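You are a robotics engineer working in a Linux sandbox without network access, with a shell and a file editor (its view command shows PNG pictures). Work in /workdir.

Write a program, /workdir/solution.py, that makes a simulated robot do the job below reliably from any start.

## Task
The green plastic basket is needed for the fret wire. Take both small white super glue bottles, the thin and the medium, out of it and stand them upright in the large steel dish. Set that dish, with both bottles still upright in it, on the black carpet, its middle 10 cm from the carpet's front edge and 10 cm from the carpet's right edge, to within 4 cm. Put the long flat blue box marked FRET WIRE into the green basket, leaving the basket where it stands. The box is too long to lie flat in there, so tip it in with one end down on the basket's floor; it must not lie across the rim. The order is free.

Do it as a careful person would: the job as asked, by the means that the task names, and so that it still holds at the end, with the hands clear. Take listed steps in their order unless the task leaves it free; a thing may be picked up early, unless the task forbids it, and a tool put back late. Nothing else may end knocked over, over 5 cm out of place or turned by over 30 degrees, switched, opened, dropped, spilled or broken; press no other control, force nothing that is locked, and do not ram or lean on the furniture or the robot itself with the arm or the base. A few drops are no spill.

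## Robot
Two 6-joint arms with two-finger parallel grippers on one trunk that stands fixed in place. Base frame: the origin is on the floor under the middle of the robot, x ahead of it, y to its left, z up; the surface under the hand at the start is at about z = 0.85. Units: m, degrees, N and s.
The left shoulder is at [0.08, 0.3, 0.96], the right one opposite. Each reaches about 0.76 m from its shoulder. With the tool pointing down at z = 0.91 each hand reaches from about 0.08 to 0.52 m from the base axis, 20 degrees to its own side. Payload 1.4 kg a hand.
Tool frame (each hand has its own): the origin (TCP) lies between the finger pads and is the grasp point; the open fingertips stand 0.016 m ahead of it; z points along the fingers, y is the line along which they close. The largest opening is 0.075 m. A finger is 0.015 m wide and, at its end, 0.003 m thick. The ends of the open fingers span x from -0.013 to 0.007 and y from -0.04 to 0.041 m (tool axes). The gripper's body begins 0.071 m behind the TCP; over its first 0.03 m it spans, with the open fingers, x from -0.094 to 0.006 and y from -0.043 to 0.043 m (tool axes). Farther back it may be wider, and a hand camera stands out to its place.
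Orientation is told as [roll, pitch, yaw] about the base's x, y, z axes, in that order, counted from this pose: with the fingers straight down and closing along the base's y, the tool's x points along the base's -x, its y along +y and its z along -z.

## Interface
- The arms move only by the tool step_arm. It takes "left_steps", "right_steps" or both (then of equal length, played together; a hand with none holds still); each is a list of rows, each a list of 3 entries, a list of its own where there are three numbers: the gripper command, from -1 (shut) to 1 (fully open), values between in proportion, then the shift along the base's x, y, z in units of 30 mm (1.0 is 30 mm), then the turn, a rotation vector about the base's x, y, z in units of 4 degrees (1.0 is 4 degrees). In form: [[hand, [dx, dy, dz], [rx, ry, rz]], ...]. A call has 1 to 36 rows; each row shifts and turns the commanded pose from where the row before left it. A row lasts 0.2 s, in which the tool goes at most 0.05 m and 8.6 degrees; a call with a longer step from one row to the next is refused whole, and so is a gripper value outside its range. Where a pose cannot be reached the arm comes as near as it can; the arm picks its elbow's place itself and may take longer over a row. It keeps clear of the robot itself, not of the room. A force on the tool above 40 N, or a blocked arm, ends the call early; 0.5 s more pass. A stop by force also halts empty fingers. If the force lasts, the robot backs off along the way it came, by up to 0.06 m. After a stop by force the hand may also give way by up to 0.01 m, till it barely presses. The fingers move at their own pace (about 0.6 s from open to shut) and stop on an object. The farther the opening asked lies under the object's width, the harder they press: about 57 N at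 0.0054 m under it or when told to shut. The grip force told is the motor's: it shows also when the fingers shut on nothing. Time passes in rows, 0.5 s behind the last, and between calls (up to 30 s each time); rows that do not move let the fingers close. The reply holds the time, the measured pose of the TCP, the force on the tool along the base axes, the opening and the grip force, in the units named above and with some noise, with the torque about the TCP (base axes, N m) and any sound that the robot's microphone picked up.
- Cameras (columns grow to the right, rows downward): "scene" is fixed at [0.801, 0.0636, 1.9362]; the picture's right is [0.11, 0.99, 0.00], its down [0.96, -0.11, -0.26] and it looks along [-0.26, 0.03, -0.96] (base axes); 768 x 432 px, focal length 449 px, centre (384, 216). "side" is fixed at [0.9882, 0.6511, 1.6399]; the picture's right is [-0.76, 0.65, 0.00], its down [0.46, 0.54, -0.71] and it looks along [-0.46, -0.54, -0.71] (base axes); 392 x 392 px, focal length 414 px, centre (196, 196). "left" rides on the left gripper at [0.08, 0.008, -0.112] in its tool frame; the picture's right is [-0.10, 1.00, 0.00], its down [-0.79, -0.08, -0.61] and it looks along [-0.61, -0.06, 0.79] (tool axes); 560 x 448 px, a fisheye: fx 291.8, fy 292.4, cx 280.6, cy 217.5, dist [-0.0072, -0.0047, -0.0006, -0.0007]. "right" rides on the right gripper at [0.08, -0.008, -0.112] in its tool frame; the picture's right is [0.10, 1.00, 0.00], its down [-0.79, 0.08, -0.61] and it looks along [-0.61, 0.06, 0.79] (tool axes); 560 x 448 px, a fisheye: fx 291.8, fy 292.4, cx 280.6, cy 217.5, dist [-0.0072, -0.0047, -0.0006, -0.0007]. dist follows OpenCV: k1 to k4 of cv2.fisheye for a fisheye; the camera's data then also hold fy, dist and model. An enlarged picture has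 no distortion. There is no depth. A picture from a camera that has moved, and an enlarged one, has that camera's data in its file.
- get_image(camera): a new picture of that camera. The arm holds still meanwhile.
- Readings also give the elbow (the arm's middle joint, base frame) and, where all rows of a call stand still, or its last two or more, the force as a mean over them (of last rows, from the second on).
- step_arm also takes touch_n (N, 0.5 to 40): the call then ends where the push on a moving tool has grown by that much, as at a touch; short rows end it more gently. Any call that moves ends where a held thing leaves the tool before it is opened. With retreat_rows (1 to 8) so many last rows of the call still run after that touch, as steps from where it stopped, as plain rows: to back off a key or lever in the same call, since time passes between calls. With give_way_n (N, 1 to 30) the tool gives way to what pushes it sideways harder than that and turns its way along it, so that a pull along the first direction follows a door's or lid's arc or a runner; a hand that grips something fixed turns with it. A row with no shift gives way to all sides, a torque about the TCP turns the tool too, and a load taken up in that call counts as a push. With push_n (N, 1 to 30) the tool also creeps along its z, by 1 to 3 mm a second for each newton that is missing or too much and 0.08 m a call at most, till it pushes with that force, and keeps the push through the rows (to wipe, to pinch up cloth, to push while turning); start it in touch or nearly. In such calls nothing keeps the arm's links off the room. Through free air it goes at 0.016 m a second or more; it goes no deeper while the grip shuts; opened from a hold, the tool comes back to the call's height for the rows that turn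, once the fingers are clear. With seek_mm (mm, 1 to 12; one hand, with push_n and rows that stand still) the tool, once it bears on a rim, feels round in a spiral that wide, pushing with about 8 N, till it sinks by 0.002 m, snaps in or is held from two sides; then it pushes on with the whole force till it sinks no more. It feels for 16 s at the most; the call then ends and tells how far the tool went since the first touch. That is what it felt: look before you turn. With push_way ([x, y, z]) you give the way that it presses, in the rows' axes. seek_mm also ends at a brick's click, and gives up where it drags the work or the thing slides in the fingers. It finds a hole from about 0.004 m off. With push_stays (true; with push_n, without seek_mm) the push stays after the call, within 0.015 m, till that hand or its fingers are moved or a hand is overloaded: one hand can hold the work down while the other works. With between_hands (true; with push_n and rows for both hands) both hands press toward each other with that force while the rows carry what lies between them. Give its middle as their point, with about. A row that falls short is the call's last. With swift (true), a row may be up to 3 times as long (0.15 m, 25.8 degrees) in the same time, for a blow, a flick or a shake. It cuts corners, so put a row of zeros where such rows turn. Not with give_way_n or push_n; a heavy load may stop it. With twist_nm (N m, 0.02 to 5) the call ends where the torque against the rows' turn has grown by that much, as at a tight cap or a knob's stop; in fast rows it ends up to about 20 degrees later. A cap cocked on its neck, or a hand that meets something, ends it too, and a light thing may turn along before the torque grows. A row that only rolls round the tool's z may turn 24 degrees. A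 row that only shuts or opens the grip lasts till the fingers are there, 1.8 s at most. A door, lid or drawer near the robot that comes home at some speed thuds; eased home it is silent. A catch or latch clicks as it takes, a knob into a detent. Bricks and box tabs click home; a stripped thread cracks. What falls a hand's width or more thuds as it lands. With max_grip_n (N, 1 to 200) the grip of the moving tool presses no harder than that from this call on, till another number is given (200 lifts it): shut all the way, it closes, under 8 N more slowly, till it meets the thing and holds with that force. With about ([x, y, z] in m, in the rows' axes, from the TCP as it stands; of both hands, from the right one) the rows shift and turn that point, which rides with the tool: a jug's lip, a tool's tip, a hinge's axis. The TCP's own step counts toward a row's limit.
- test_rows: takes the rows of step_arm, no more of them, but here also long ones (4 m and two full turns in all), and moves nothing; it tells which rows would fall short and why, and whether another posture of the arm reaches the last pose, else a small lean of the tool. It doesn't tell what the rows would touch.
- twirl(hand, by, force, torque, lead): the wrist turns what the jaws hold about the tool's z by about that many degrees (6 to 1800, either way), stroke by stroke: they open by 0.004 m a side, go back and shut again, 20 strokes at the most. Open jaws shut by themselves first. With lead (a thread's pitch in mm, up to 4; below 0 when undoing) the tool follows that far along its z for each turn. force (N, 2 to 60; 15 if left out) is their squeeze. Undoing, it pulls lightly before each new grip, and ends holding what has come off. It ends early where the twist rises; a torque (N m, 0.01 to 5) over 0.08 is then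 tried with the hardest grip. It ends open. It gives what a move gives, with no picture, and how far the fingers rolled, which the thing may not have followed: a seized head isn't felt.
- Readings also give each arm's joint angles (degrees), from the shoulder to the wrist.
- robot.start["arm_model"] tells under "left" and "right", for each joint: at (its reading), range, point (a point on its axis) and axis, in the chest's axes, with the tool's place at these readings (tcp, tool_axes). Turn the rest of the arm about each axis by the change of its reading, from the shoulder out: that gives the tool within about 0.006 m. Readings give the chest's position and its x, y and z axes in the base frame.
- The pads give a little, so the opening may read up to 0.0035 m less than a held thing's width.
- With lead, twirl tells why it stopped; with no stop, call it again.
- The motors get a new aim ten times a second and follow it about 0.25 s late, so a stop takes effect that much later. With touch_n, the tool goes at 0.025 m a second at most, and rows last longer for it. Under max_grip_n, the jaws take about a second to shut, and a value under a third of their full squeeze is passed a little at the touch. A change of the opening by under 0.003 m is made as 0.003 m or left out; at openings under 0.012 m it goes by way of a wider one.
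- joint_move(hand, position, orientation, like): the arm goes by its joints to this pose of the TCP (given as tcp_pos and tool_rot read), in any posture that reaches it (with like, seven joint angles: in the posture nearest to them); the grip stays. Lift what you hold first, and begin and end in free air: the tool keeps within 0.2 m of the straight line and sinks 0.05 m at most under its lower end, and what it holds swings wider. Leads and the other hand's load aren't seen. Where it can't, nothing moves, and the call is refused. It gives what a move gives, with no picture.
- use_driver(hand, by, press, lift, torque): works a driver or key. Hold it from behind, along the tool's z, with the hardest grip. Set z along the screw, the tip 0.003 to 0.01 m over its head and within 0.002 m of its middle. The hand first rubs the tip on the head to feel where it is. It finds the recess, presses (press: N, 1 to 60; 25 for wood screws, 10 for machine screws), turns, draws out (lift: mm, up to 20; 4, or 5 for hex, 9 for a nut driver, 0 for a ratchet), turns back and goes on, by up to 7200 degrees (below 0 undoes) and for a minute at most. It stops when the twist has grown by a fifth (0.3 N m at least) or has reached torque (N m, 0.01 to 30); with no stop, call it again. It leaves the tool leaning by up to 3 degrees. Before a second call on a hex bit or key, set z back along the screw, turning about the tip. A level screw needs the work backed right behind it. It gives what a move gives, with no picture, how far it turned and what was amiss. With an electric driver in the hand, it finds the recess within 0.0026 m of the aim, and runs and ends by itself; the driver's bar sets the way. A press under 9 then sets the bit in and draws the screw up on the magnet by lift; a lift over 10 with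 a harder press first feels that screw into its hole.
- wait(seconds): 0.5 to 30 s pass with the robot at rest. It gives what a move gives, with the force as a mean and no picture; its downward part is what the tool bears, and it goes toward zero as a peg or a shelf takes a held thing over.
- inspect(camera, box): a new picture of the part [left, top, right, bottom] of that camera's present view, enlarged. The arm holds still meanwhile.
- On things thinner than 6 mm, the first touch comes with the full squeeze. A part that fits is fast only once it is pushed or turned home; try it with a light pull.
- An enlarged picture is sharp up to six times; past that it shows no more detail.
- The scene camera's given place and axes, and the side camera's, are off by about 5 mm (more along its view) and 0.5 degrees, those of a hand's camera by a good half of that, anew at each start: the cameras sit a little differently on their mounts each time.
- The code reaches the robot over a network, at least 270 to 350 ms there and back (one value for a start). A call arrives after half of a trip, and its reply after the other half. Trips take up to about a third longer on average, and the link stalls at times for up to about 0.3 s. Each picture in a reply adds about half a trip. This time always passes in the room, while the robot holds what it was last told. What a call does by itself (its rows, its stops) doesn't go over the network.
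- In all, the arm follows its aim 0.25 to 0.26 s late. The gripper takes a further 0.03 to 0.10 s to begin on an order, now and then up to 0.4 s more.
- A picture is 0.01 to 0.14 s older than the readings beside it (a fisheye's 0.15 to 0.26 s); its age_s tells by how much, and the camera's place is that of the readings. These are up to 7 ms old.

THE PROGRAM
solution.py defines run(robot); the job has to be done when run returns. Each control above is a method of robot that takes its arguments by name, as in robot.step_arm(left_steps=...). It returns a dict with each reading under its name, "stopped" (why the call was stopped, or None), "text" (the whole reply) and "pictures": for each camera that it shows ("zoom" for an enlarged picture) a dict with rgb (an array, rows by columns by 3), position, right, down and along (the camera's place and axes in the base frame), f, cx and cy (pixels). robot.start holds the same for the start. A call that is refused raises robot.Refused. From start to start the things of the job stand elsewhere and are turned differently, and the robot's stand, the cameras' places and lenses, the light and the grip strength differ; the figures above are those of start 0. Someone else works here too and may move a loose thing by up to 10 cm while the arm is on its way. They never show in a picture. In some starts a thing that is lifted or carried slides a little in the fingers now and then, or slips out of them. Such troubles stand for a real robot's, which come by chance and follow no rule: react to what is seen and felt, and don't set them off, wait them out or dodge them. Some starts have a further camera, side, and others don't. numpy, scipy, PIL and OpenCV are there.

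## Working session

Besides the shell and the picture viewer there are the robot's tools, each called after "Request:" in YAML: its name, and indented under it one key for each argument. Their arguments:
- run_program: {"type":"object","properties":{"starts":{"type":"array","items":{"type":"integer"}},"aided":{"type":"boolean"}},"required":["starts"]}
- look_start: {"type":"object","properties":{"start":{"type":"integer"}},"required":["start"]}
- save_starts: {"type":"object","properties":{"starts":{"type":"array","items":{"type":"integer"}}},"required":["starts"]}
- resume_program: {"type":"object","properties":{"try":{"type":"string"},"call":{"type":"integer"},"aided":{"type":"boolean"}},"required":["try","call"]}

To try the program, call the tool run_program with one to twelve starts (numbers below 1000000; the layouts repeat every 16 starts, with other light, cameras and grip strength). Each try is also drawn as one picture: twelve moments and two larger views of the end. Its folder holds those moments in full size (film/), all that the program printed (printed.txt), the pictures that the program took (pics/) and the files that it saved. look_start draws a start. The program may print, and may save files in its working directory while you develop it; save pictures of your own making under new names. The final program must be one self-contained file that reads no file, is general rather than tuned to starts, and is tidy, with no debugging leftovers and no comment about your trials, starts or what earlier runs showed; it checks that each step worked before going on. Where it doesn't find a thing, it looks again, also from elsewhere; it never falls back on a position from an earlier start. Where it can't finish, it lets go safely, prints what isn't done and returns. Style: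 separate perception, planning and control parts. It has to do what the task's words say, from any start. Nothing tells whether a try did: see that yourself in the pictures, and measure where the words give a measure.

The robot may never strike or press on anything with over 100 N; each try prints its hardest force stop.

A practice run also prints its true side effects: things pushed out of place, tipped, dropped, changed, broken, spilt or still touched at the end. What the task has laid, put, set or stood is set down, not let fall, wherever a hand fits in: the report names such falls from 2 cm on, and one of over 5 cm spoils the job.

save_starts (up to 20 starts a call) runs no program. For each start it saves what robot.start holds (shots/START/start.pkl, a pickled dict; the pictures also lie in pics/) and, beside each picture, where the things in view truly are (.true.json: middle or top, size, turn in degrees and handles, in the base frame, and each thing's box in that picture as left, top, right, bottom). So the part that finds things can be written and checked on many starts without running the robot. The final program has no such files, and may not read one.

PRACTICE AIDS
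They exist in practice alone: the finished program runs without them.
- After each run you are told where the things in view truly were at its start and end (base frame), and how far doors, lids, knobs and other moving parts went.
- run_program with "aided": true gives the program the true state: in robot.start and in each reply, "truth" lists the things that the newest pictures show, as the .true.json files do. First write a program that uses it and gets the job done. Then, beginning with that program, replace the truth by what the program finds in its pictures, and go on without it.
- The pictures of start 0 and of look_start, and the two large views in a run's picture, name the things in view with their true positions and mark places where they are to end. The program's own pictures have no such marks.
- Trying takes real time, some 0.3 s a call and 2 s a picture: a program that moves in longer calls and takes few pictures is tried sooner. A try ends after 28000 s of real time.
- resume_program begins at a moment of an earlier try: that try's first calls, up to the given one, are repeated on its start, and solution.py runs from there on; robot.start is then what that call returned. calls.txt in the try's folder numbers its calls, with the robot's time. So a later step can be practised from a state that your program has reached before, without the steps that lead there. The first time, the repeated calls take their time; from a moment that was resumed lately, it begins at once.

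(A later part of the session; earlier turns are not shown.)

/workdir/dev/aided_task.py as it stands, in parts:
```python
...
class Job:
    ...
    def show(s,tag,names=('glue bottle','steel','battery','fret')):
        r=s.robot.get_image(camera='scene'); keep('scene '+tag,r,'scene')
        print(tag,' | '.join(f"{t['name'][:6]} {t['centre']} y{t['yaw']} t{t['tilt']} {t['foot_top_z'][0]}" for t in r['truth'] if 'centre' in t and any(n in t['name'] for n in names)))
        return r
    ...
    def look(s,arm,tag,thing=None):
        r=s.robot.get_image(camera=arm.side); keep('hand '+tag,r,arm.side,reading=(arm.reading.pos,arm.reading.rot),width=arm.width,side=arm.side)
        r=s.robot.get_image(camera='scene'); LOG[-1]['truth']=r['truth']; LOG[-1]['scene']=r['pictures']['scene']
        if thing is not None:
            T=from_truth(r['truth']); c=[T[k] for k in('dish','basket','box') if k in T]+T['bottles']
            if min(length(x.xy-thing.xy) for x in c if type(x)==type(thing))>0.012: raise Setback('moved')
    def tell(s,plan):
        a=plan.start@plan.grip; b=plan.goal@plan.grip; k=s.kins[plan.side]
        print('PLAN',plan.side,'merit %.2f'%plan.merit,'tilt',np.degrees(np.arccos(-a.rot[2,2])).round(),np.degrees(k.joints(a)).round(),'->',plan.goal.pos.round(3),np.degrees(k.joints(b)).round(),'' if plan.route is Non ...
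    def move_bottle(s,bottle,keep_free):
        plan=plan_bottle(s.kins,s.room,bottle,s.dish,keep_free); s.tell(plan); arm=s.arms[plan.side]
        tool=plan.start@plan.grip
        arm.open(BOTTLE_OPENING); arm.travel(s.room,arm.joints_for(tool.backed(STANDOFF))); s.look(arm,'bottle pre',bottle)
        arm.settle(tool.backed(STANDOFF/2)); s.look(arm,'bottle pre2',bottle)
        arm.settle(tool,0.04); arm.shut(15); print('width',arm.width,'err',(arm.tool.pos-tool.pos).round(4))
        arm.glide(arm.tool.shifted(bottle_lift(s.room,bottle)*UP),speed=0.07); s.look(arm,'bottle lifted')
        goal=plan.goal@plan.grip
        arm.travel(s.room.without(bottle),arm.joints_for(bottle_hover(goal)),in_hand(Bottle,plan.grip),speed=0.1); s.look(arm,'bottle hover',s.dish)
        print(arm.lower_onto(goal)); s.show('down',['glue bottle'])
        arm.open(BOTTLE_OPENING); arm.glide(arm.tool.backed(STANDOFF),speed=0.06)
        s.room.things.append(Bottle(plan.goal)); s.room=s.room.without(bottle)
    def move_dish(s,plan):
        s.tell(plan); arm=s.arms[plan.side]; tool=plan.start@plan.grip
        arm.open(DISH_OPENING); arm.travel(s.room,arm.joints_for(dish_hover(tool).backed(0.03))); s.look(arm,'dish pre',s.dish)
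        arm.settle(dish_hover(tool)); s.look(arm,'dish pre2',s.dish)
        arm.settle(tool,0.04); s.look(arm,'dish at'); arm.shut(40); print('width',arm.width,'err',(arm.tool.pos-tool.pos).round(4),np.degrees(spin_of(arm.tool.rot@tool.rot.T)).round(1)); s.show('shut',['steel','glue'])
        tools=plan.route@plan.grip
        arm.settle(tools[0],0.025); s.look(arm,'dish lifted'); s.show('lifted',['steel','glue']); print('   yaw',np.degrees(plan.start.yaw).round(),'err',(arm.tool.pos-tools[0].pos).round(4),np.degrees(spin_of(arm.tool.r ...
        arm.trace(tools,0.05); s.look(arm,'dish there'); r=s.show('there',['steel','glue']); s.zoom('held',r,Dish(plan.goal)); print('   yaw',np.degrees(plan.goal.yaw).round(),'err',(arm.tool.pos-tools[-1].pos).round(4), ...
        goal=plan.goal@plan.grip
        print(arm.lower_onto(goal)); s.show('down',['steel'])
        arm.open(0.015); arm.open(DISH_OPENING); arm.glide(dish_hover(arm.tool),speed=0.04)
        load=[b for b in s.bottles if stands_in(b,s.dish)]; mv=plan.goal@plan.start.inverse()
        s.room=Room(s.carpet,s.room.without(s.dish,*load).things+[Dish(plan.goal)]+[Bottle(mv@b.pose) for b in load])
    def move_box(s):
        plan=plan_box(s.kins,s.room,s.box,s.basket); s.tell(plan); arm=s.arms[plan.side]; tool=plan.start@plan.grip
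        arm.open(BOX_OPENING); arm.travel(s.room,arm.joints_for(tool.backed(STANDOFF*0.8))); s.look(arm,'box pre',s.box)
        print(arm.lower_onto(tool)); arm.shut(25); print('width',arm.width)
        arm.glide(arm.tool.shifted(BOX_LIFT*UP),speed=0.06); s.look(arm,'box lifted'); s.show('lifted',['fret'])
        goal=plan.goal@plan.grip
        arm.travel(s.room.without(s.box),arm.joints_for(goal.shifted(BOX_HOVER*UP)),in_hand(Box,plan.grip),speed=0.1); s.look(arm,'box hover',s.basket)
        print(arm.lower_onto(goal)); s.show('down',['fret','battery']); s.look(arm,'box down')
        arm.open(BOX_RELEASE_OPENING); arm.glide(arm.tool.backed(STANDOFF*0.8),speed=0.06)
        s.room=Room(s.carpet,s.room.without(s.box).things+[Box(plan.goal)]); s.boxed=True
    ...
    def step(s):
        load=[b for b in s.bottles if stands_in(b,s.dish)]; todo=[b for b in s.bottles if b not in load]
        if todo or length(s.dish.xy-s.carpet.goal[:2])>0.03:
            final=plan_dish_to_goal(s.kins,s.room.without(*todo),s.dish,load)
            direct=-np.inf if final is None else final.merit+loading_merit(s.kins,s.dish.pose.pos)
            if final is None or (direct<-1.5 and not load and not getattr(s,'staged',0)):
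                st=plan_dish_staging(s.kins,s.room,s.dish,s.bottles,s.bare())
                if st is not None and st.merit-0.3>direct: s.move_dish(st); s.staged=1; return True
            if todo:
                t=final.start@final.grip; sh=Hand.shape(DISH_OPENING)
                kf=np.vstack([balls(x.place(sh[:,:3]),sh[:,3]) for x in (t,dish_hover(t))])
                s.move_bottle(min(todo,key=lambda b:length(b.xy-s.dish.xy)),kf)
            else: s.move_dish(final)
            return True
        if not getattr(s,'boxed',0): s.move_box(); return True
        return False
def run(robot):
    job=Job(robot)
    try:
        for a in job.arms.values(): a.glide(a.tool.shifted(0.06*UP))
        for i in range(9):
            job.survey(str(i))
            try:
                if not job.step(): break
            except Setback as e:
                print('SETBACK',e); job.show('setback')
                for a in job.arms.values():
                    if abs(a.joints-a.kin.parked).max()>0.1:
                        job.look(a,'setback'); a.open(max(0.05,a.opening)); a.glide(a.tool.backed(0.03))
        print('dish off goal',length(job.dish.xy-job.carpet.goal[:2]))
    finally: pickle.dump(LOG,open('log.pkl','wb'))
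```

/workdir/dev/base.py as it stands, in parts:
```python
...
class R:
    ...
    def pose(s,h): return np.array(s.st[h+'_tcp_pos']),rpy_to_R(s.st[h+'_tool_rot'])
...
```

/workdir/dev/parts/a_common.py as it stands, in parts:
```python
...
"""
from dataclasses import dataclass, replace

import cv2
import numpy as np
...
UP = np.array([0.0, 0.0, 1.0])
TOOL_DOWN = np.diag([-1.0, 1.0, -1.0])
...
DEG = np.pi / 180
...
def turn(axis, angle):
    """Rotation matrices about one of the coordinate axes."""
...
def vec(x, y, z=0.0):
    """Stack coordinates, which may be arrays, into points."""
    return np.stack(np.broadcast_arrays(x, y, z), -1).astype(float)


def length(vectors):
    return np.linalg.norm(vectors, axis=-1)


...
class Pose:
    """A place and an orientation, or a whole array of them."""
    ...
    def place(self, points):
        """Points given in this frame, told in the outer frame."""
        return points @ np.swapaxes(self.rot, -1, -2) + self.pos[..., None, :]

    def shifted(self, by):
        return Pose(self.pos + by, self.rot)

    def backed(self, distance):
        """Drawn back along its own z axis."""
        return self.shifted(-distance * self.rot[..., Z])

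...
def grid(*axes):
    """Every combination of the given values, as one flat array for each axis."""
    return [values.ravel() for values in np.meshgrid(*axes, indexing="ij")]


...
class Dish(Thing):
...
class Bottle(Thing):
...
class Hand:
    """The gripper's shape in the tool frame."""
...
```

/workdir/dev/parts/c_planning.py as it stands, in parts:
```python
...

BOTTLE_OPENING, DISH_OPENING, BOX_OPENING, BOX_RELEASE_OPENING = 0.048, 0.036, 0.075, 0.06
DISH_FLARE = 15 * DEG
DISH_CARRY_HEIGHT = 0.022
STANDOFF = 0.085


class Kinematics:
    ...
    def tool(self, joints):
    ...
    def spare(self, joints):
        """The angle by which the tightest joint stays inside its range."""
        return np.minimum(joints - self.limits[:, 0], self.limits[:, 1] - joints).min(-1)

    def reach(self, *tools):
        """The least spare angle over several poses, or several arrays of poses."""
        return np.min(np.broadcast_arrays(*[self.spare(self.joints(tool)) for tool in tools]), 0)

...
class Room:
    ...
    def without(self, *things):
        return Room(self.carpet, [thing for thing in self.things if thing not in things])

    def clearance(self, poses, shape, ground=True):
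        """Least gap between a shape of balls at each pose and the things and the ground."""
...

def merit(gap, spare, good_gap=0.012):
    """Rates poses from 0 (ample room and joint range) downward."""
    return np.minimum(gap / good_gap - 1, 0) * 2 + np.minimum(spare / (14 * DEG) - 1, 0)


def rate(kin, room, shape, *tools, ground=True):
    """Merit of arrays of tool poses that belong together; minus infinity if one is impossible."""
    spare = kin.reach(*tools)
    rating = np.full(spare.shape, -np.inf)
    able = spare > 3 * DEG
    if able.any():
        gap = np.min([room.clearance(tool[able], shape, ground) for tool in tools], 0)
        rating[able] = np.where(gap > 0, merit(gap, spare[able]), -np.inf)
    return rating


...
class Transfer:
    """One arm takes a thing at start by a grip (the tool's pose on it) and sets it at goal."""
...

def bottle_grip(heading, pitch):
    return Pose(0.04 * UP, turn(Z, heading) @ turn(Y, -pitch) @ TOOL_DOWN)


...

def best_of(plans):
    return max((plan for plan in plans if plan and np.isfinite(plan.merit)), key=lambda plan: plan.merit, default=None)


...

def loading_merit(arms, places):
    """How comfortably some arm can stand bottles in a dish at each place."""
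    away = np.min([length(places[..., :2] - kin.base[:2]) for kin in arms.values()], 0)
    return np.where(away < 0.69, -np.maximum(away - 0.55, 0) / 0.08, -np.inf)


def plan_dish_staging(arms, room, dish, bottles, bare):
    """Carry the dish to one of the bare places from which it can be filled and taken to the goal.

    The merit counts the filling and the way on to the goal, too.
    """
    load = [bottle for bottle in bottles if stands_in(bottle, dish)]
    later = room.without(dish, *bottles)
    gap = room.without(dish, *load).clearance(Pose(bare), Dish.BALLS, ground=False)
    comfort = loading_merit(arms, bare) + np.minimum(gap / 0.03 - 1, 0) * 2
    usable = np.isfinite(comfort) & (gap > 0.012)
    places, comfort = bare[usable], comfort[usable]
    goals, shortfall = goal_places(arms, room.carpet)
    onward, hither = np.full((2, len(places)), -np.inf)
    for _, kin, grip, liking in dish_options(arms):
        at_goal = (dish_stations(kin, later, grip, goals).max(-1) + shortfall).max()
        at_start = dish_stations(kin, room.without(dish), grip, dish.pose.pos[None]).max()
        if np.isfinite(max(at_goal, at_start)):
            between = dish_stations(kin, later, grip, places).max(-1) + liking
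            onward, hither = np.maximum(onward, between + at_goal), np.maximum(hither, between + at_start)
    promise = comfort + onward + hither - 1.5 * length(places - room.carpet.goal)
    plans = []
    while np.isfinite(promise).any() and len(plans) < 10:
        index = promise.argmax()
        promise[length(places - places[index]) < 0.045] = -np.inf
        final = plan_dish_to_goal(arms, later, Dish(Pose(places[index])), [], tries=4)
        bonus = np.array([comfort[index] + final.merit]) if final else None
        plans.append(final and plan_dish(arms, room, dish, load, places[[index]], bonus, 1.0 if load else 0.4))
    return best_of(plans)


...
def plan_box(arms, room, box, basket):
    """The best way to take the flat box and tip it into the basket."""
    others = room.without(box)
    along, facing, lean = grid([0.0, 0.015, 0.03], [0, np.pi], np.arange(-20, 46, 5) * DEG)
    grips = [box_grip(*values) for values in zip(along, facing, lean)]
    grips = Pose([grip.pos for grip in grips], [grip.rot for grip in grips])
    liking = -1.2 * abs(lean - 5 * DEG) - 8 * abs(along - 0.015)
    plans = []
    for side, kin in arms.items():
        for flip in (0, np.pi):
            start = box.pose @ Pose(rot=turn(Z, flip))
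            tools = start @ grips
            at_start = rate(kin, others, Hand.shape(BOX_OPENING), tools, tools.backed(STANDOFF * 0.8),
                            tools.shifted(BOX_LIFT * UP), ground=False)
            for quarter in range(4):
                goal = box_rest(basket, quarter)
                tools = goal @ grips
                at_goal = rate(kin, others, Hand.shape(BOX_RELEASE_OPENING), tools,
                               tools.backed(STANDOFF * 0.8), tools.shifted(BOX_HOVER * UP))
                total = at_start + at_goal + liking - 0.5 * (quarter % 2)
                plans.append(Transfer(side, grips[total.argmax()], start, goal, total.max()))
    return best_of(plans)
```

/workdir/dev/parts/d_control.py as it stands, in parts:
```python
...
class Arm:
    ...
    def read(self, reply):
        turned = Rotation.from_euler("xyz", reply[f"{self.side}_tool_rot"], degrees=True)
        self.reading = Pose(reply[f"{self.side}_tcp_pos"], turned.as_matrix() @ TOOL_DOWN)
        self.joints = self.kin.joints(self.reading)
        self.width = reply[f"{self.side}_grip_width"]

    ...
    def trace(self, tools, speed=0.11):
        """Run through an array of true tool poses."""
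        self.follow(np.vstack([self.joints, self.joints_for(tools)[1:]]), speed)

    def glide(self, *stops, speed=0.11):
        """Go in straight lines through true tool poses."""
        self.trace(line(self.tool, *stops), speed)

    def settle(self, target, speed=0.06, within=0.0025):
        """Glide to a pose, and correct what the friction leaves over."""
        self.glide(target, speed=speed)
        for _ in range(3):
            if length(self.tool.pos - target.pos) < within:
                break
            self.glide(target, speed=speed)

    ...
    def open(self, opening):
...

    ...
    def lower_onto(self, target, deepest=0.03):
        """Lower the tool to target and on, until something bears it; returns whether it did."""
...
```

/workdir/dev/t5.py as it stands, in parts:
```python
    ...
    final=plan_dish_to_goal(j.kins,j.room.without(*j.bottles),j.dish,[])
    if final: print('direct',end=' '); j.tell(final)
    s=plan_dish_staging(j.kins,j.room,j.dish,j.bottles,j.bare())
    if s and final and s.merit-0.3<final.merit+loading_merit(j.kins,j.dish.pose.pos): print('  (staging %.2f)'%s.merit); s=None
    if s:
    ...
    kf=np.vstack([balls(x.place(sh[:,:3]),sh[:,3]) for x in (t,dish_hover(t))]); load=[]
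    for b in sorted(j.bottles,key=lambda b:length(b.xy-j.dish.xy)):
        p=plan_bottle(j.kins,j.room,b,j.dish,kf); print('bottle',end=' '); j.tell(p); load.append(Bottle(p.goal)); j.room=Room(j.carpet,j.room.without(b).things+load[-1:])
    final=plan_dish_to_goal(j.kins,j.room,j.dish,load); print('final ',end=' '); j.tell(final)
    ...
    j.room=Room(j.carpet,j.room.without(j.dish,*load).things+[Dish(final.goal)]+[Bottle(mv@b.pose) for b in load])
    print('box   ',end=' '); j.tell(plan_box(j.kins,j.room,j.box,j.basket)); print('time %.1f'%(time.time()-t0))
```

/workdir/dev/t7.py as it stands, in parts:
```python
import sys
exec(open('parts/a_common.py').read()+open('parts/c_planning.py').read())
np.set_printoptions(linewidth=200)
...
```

```bash
cd /workdir/dev; python - <<'E'
import re
p='parts/c_planning.py'; s=open(p).read()
s=s.replace("BOTTLE_OPENING, DISH_OPENING, BOX_OPENING, BOX_RELEASE_OPENING = 0.048, 0.036, 0.075, 0.06\nDISH_FLARE = 15 * DEG\nDISH_CARRY_HEIGHT = 0.022\nSTANDOFF = 0.085\n",
"BOTTLE_OPENING, DISH_OPENING, BOX_OPENING, BOX_RELEASE_OPENING = 0.043, 0.036, 0.075, 0.06\nDISH_FLARE = 20 * DEG\nDISH_CARRY_HEIGHT = 0.022\nSTANDOFF = 0.07\n")
s=s.replace('''def merit(gap, spare, good_gap=0.012):
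    """Rates poses from 0 (ample room and joint range) downward."""
    return np.minimum(gap / good_gap - 1, 0) * 2 + np.minimum(spare / (14 * DEG) - 1, 0)
''','''def shortfall(value, ample):
    """A rating that is 0 where a value is ample and falls, ever faster, to -1 where it is nil."""
    return -np.maximum(1 - value / ample, 0) ** 2


def reach_merit(spare):
    return np.where(spare > 3 * DEG, 2 * shortfall(spare, 18 * DEG), -np.inf)
''')
s=s.replace('''    spare = kin.reach(*tools)
    rating = np.full(spare.shape, -np.inf)
    able = spare > 3 * DEG
    if able.any():
        gap = np.min([room.clearance(tool[able], shape, ground) for tool in tools], 0)
        rating[able] = np.where(gap > 0, merit(gap, spare[able]), -np.inf)
    return rating
''','''    rating = reach_merit(kin.reach(*tools))
    able = np.isfinite(rating)
    if able.any():
        gap = np.min([room.clearance(tool[able], shape, ground) for tool in tools], 0)
        rating[able] += np.where(gap > 0, 5 * shortfall(gap, 0.015), -np.inf)
    return rating
''')
a=s.index("def bottle_grip("); b=s.index("def best_of")
s=s[:a]+'''BOTTLE_GRIP_HEIGHT = 0.048


def bottle_lift(room, bottle):
    """How far the bottle has to rise to clear the walls round it."""
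    foot = bottle.pose.place(Bottle.BALLS[:, :3])[:, Z].min() - 0.003
    walls = [thing.pose.pos[Z] + thing.HEIGHT for thing in room.things
             if isinstance(thing, (Basket, Dish)) and length(thing.xy - bottle.xy) < 0.1]
    return max(walls + [foot + 0.02]) + 0.016 - foot


def bottle_hover(tool):
    """Where the hand waits above a bottle's place, clear of its nozzle or of the dish's rim."""
    return tool.backed(0.03).shifted(0.055 * UP)


def bottle_grips(arms, room, bottle):
    """For each arm and each pitch of the hand, the best grip on the bottle's body and its merit."""
    others, shape = room.without(bottle), Hand.shape(BOTTLE_OPENING)
    headings = turn(Z, np.arange(0, 360, 5) * DEG)
    for side, kin in arms.items():
        for pitch in np.arange(20, 61, 5) * DEG:
            grips = Pose(BOTTLE_GRIP_HEIGHT * UP, headings @ turn(Y, -pitch) @ TOOL_DOWN)
            tools = bottle.pose @ grips
            rating = rate(kin, others, shape, tools, tools.shifted(0.02 * UP), bottle_hover(tools),
                          tools.shifted(bottle_lift(room, bottle) * UP))
            if np.isfinite(rating.max()):
                yield side, grips[rating.argmax()], rating.max() - 0.8 * abs(pitch - 30 * DEG)


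def filling_merits(arms, room, bottles, places):
    """How well the bottles can be taken, in the given order, and stood in a dish at each place."""
    spots = Pose(places[:, None] + Dish.FLOOR * UP, turn(Z, np.arange(0, 360, 20) * DEG))
    total = np.zeros(len(places))
    for bottle in bottles:
        best = np.full(len(places), -np.inf)
        for side, grip, rating in bottle_grips(arms, room, bottle):
            tools = spots @ grip
            best = np.maximum(best, rating + reach_merit(arms[side].reach(tools, bottle_hover(tools)).max(-1)))
        total += best
        room = room.without(bottle)
    return total


def filling_merit(arms, room, bottles, places):
    """The same for the better order."""
    return np.max([filling_merits(arms, room, order, places) for order in permutations(bottles)], 0)


def next_bottle(arms, room, bottles, dish):
    return max(permutations(bottles), key=lambda order: filling_merits(arms, room, order, dish.pose.pos[None])[0])[0]


def bottle_goals(kin, room, dish, grip, keep_free):
    """Rate places and headings for standing the bottle in the dish; returns the best."""
    around, heading = grid(np.arange(0, 360, 20) * DEG, np.arange(0, 360, 15) * DEG)
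    spots = dish.pose.pos + vec(0.029 * np.cos(around), 0.029 * np.sin(around), Dish.FLOOR)
    goals = Pose(spots, turn(Z, heading))
    tools = goals @ grip
    rating = rate(kin, room, Hand.shape(BOTTLE_OPENING), tools, bottle_hover(tools), tools.shifted(0.045 * UP))
    gap = room.without(dish).clearance(goals, Bottle.BALLS, ground=False)
    rating += np.where(gap > 0.006, 3 * shortfall(gap, 0.03), -np.inf)
    if keep_free is not None:
        gap = (length(goals.place(Bottle.BALLS[:, :3])[:, :, None] - keep_free[:, :3])
               - Bottle.BALLS[:, 3, None] - keep_free[:, 3]).min((1, 2))
        rating += 2 * shortfall(gap, 0.028)
    best = rating.argmax()
    return goals[best], rating[best]


def plan_bottle(arms, room, bottle, dish, keep_free):
    """The best way to stand a bottle in the dish, leaving the balls keep_free untouched."""
    plans = []
    for side, grip, rating in bottle_grips(arms, room, bottle):
        goal, goal_rating = bottle_goals(arms[side], room.without(bottle), dish, grip, keep_free)
        plans.append(Transfer(side, grip, bottle.pose, goal, rating + goal_rating))
    return best_of(plans)


'''+s[b:]
a=s.index("def loading_merit"); b=s.index("def plan_dish_staging")
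s=s[:a]+s[b:]
s=s.replace('''    comfort = loading_merit(arms, bare) + np.minimum(gap / 0.03 - 1, 0) * 2
''','''    waiting = [bottle for bottle in bottles if bottle not in load]
    comfort = filling_merit(arms, room.without(dish, *load), waiting, bare) + 3 * shortfall(gap, 0.04)
''')
s=s.replace("goals, shortfall = goal_places","goals, penalties = goal_places").replace(".max(-1) + shortfall)",".max(-1) + penalties)")
s=s.replace("STANDOFF * 0.8","STANDOFF")
open(p,'w').write(s)
p='parts/a_common.py'; s=open(p).read()
s=s.replace("from dataclasses import dataclass, replace\n","from dataclasses import dataclass, replace\nfrom itertools import permutations\n")
open(p,'w').write(s)
p='aided_task.py'; s=open(p).read()
s=s.replace("tool.backed(STANDOFF))); s.look(arm,'bottle pre',bottle)","bottle_hover(tool))); s.look(arm,'bottle pre',bottle)")
s=s.replace("arm.settle(tool.backed(STANDOFF/2))","arm.settle(tool.shifted(0.04*UP))")
s=s.replace("print(arm.lower_onto(goal)); s.show('down',['glue bottle'])","arm.glide(goal.shifted(0.045*UP),speed=0.05); print(arm.lower_onto(goal)); s.show('down',['glue bottle'])")
s=s.replace("arm.glide(arm.tool.backed(STANDOFF),speed=0.06)\n        s.room.things","arm.glide(arm.tool.shifted(0.03*UP),bottle_hover(arm.tool),speed=0.06)\n        s.room.things")
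s=s.replace("STANDOFF*0.8","STANDOFF")
s=s.replace("loading_merit(s.kins,s.dish.pose.pos)","filling_merit(s.kins,s.room,todo,s.dish.pose.pos[None])[0]")
s=s.replace("min(todo,key=lambda b:length(b.xy-s.dish.xy))","next_bottle(s.kins,s.room,todo,s.dish)")
s=s.replace("arm.trace(tools,0.05);","[arm.trace(tools[i:i+7],0.05) for i in range(0,30,6)]; arm.settle(tools[-1],0.03);")
s=s.replace("arm.glide(a.tool.backed(0.03))","arm.glide(a.tool.shifted(0.03*UP))").replace("a.glide(a.tool.backed(0.03))","a.glide(a.tool.shifted(0.03*UP))")
open(p,'w').write(s)
p='t5.py'; s=open(p).read()
s=s.replace("loading_merit(j.kins,j.dish.pose.pos)","filling_merit(j.kins,j.room,j.bottles,j.dish.pose.pos[None])[0]")
s=s.replace("    for b in sorted(j.bottles,key=lambda b:length(b.xy-j.dish.xy)):\n","    b0=next_bottle(j.kins,j.room,j.bottles,j.dish)\n    for b in sorted(j.bottles,key=lambda b:b is not b0):\n")
s=s.replace("    if final: print('direct',end=' '); j.tell(final)\n","    if final: print('direct %.2f fill %.2f'%(final.merit,filling_merit(j.kins,j.room,j.bottles,j.dish.pose.pos[None])[0]))\n")
s=s.replace("    print('box   ',end=' '); j.tell(plan_box(j.kins,j.room,j.box,j.basket)); print","    print")
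open(p,'w').write(s)
E
cat > build_aided.sh <<'E'
cd /workdir/dev; cat parts/a_common.py parts/c_planning.py parts/d_control.py aided_task.py > ../solution.py
E
sh build_aided.sh; export OMP_NUM_THREADS=1; (python t5.py 0 1 2 3 4 5 6 7 > /tmp/a.txt 2>&1 &  python t5.py 8 9 10 11 12 13 14 15 > /tmp/b.txt 2>&1; wait); cat /tmp/a.txt /tmp/b.txt | sed 's/PLAN //; s/\. / /g; s/  */ /g' | cut -c1-130
```

```text
== start 0 dish [ 0.523 -0.156] basket [0.502 0.11 ] goal [0.73 0.18 0.856]
direct -1.82 fill -3.25
stage right merit -3.46 tilt 25.0 [ 13 17 95 44 -9 -74.] -> [ 0.45 -0.075 0.85 ] [ 30 10 104 46 -15 -90.] top 0.872
bottle left merit -0.99 tilt 25.0 [-17 39 57 71 -21 -56.] -> [ 0.436 -0.05 0.864] [-43 43 48 64 -1 -2.] 
bottle left merit -0.88 tilt 60.0 [-12 39 68 53 -58 -66.] -> [ 0.455 -0.104 0.864] [-58 53 42 58 56 58.] 
final left merit -1.80 tilt 40.0 [-55 32 79 30 7 -24.] -> [0.725 0.181 0.856] [-11 58 32 56 -20 -59.] top 0.878
time 21.9
== start 1 dish [ 0.565 -0.23 ] basket [ 0.502 -0.038] goal [0.73 0.18 0.856]
stage right merit -4.55 tilt 25.0 [ 7 22 88 50 16 93.] -> [0.45 0.15 0.85] [58 49 45 61 -4 45.] top 0.897
bottle right merit -1.95 tilt 35.0 [22 42 53 68 31 59.] -> [0.445 0.121 0.864] [47 48 42 55 5 7.] 
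bottle right merit -0.69 tilt 50.0 [24 43 56 55 45 56.] -> [0.436 0.175 0.864] [ 58 52 41 46 -32 -31.] 
final left merit -1.31 tilt 44.0 [-31 1 122 13 -5 -34.] -> [0.73 0.18 0.856] [-13 56 37 46 -17 -48.] top 0.878
time 20.6
== start 2 dish [ 0.521 -0.212] basket [ 0.502 -0.011] goal [0.73 0.13 0.856]
direct -2.78 fill -2.00
 (staging -5.01)
bottle right merit -1.62 tilt 30.0 [27 44 49 66 22 44.] -> [ 0.55 -0.212 0.864] [ 14 38 56 63 -20 -40.] 
bottle right merit -0.58 tilt 45.0 [28 45 52 54 36 47.] -> [ 0.507 -0.187 0.864] [ 25 33 68 64 -43 -69.] 
final left merit -2.78 tilt 53.0 [-55 60 37 30 1 -25.] -> [0.73 0.13 0.856] [-13 55 43 37 -32 -53.] top 0.918
time 17.1
== start 3 dish [ 0.492 -0.186] basket [0.452 0.097] goal [0.68 0.13 0.856]
direct -1.19 fill -2.31
stage right merit -1.75 tilt 25.0 [ 9 10 105 41 -7 -70.] -> [ 0.45 -0.075 0.85 ] [ 30 10 104 46 -15 -90.] top 0.872
bottle left merit -0.27 tilt 25.0 [-20 30 70 69 -22 -63.] -> [ 0.436 -0.05 0.864] [-43 43 48 64 1 3.] 
bottle left merit -0.88 tilt 60.0 [-16 28 86 41 -56 -61.] -> [ 0.445 -0.104 0.864] [-58 52 44 58 56 59.] 
final left merit -0.95 tilt 28.0 [-54 34 72 47 3 -40.] -> [0.68 0.13 0.856] [-17 53 36 66 -13 -73.] top 0.878
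time 14.7
== start 4 dish [ 0.488 -0.188] basket [0.452 0.087] goal [0.68 0.23 0.856]
direct -1.32 fill -1.91
stage right merit -1.70 tilt 25.0 [ 9 9 106 41 -7 -70.] -> [ 0.4 -0.1 0.85] [ 31 -2 117 45 -15 -91.] top 0.872
bottle left merit -0.23 tilt 25.0 [-21 31 69 68 -22 -61.] -> [ 0.405 -0.071 0.864] [-47 41 51 63 -4 -8.] 
bottle left merit -0.09 tilt 35.0 [-25 33 68 63 -31 -60.] -> [ 0.386 -0.125 0.864] [-57 44 48 60 22 36.] 
final left merit -1.03 tilt 25.0 [-61 32 74 50 5 -43.] -> [0.68 0.23 0.856] [ -5 49 43 69 -17 -94.] top 0.878
time 17.1
== start 5 dish [ 0.468 -0.002] basket [0.452 0.156] goal [0.68 0.23 0.856]
direct -0.82 fill -0.38
 (staging -1.55)
bottle left merit -0.38 tilt 25.0 [-12 27 74 71 -24 -71.] -> [0.483 0.023 0.864] [-33 41 52 63 -3 -7.] 
bottle left merit -0.00 tilt 30.0 [-18 28 73 65 -27 -63.] -> [ 0.454 -0.027 0.864] [-41 38 58 55 8 14.] 
final left merit -0.82 tilt 25.0 [-45 24 86 45 -1 -58.] -> [0.68 0.23 0.856] [ -5 49 43 69 -17 -94.] top 0.878
time 26.2
== start 6 dish [ 0.489 -0.209] basket [0.452 0.09 ] goal [0.68 0.18 0.856]
direct -1.43 fill -2.03
stage right merit -1.62 tilt 25.0 [ 5 9 106 41 -5 -66.] -> [ 0.425 -0.1 0.85 ] [ 28 3 112 44 -14 -88.] top 0.872
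bottle left merit -0.27 tilt 25.0 [-21 30 70 68 -22 -62.] -> [ 0.411 -0.075 0.864] [-47 43 48 64 3 7.] 
bottle left merit -0.98 tilt 50.0 [-20 29 79 50 -46 -61.] -> [ 0.42 -0.129 0.864] [-59 47 49 52 41 47.] 
final left merit -0.93 tilt 25.0 [-59 39 62 55 9 -35.] -> [0.68 0.18 0.856] [-14 51 40 66 -10 -77.] top 0.878
time 28.4
== start 7 dish [ 0.511 -0.243] basket [ 0.452 -0.019] goal [ 0.68 -0.02 0.856]
direct -1.31 fill -0.27
 (staging -1.81)
bottle right merit -0.25 tilt 30.0 [28 36 62 67 26 59.] -> [ 0.54 -0.243 0.864] [ 10 34 63 59 -19 -36.] 
bottle right merit -0.23 tilt 30.0 [35 40 56 62 21 41.] -> [ 0.496 -0.268 0.864] [ 4 20 85 45 0 1.] 
final right merit -1.31 tilt 44.0 [ 1 9 110 33 35 77.] -> [ 0.68 -0.02 0.856] [25 56 37 48 22 54.] top 0.878
time 13.8
== start 8 dish [ 0.55 -0.054] basket [0.502 0.13 ] goal [0.73 0.18 0.856]
direct -1.64 fill -2.88
stage left merit -3.13 tilt 25.0 [-44 50 43 62 3 -49.] -> [0.55 0.325 0.85 ] [ 4 18 93 49 -16 -94.] top 0.897
bottle left merit -0.98 tilt 25.0 [-14 37 58 71 -22 -58.] -> [0.565 0.35 0.864] [ 5 41 51 63 4 9.] 
bottle left merit -0.13 tilt 30.0 [-20 38 58 65 -24 -51.] -> [0.555 0.296 0.864] [-4 39 55 65 22 45.] 
final left merit -1.23 tilt 44.0 [ 4 14 105 25 -28 -63.] -> [0.73 0.18 0.856] [-13 56 37 46 -17 -48.] top 0.878
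time 31.8
== start 9 dish [ 0.477 -0.186] basket [0.452 0.038] goal [0.68 0.18 0.856]
direct -1.24 fill -0.61
 (staging -1.61)
bottle right merit -0.43 tilt 30.0 [34 42 52 68 25 52.] -> [ 0.506 -0.186 0.864] [ 19 30 69 60 -22 -44.] 
bottle right merit -0.18 tilt 40.0 [37 45 51 58 31 46.] -> [ 0.45 -0.196 0.864] [ 25 20 86 58 -37 -64.] 
final left merit -1.24 tilt 32.0 [-50 52 41 63 21 80.] -> [0.68 0.18 0.856] [-5 51 41 56 4 48.] top 0.878
time 23.7
== start 10 dish [ 0.492 -0.374] basket [ 0.452 -0.094] goal [0.68 0.18 0.856]
stage right merit -1.90 tilt 25.0 [-26 24 86 50 15 -19.] -> [0.4 0.1 0.85] [ 50 25 84 51 -15 -90.] top 0.872
bottle right merit -0.23 tilt 25.0 [21 30 70 69 22 62.] -> [0.395 0.071 0.864] [ 49 41 52 64 -10 -22.] 
bottle right merit -0.25 tilt 45.0 [21 30 76 55 41 62.] -> [0.395 0.129 0.864] [ 60 46 47 60 -38 -51.] 
final left merit -0.91 tilt 25.0 [-43 3 113 39 2 -50.] -> [0.68 0.18 0.856] [-14 51 40 66 -10 -77.] top 0.885
time 19.7
== start 11 dish [ 0.513 -0.152] basket [0.452 0.071] goal [0.68 0.18 0.856]
direct -1.02 fill -1.29
stage right merit -1.70 tilt 25.0 [ 14 15 98 44 -9 -75.] -> [ 0.425 -0.1 0.85 ] [ 28 3 112 44 -14 -88.] top 0.872
bottle left merit -0.26 tilt 25.0 [-23 32 67 68 -22 -59.] -> [ 0.411 -0.075 0.864] [-47 43 48 64 3 7.] 
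bottle left merit -0.98 tilt 50.0 [-22 30 78 48 -45 -58.] -> [ 0.42 -0.129 0.864] [-59 47 49 52 41 47.] 
final left merit -0.94 tilt 25.0 [-59 39 62 55 9 -35.] -> [0.68 0.18 0.856] [-14 51 41 66 -10 -77.] top 0.878
time 21.3
== start 12 dish [ 0.532 -0.298] basket [ 0.502 -0.051] goal [0.73 0.18 0.856]
stage right merit -4.17 tilt 25.0 [-14 26 84 48 11 -31.] -> [0.45 0.125 0.85 ] [ 47 36 67 56 -14 -87.] top 0.872
bottle right merit -1.54 tilt 35.0 [20 41 55 68 31 60.] -> [0.465 0.1 0.864] [45 48 43 54 -3 -4.] 
bottle right merit -0.22 tilt 45.0 [24 44 53 61 40 58.] -> [0.436 0.15 0.864] [ 56 50 43 50 -27 -31.] 
final left merit -1.31 tilt 44.0 [-35 4 119 13 -2 -32.] -> [0.73 0.18 0.856] [-13 56 37 46 -17 -48.] top 0.878
time 18.7
== start 13 dish [ 0.526 -0.225] basket [0.502 0.034] goal [0.73 0.03 0.856]
direct -3.21 fill -3.23
stage left merit -5.52 tilt 53.0 [-45 58 40 30 15 37.] -> [0.45 0.375 0.85 ] [ 34 22 99 26 -43 -20.] top 0.872
bottle left merit -1.21 tilt 30.0 [-24 43 50 69 -25 -52.] -> [0.479 0.375 0.864] [10 18 88 44 -0 -0.] 
bottle left merit -0.34 tilt 45.0 [-25 46 50 61 -40 -56.] -> [0.428 0.394 0.864] [ 18 -0 116 21 -13 -13.] 
final left merit -2.47 tilt 53.0 [ 23 -1 125 28 -47 -80.] -> [0.721 0.034 0.856] [-25 62 32 35 -15 -37.] top 0.878
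time 13.9
== start 14 dish [ 0.536 -0.38 ] basket [ 0.502 -0.107] goal [0.73 0.18 0.856]
stage right merit -3.22 tilt 25.0 [-23 28 81 49 10 -31.] -> [0.45 0.075 0.85 ] [ 45 29 78 54 -17 -95.] top 0.872
bottle right merit -1.10 tilt 30.0 [15 38 59 70 27 61.] -> [0.465 0.05 0.864] [41 43 49 58 -3 -6.] 
bottle right merit -0.14 tilt 30.0 [23 40 55 65 23 48.] -> [0.428 0.094 0.864] [47 44 47 58 -1 -2.] 
final left merit -1.33 tilt 44.0 [-42 11 112 14 3 -26.] -> [0.73 0.18 0.856] [-13 56 37 46 -17 -48.] top 0.878
time 20.8
== start 15 dish [ 0.57 -0.24] basket [ 0.502 -0.037] goal [0.73 0.18 0.856]
stage right merit -5.05 tilt 25.0 [ 6 23 88 49 -13 -86.] -> [ 0.475 -0.225 0.85 ] [ 10 4 111 45 -15 -90.] top 0.872
bottle right merit -1.19 tilt 30.0 [23 43 51 69 25 53.] -> [ 0.504 -0.225 0.864] [ 14 30 70 62 -24 -50.] 
bottle right merit -0.32 tilt 45.0 [25 45 51 61 40 57.] -> [ 0.448 -0.235 0.864] [ 21 14 96 48 -40 -58.] 
final left merit -3.26 tilt 48.0 [-56 56 38 55 39 74.] -> [0.73 0.18 0.856] [-4 57 38 37 4 31.] top 0.938
time 16.8
```

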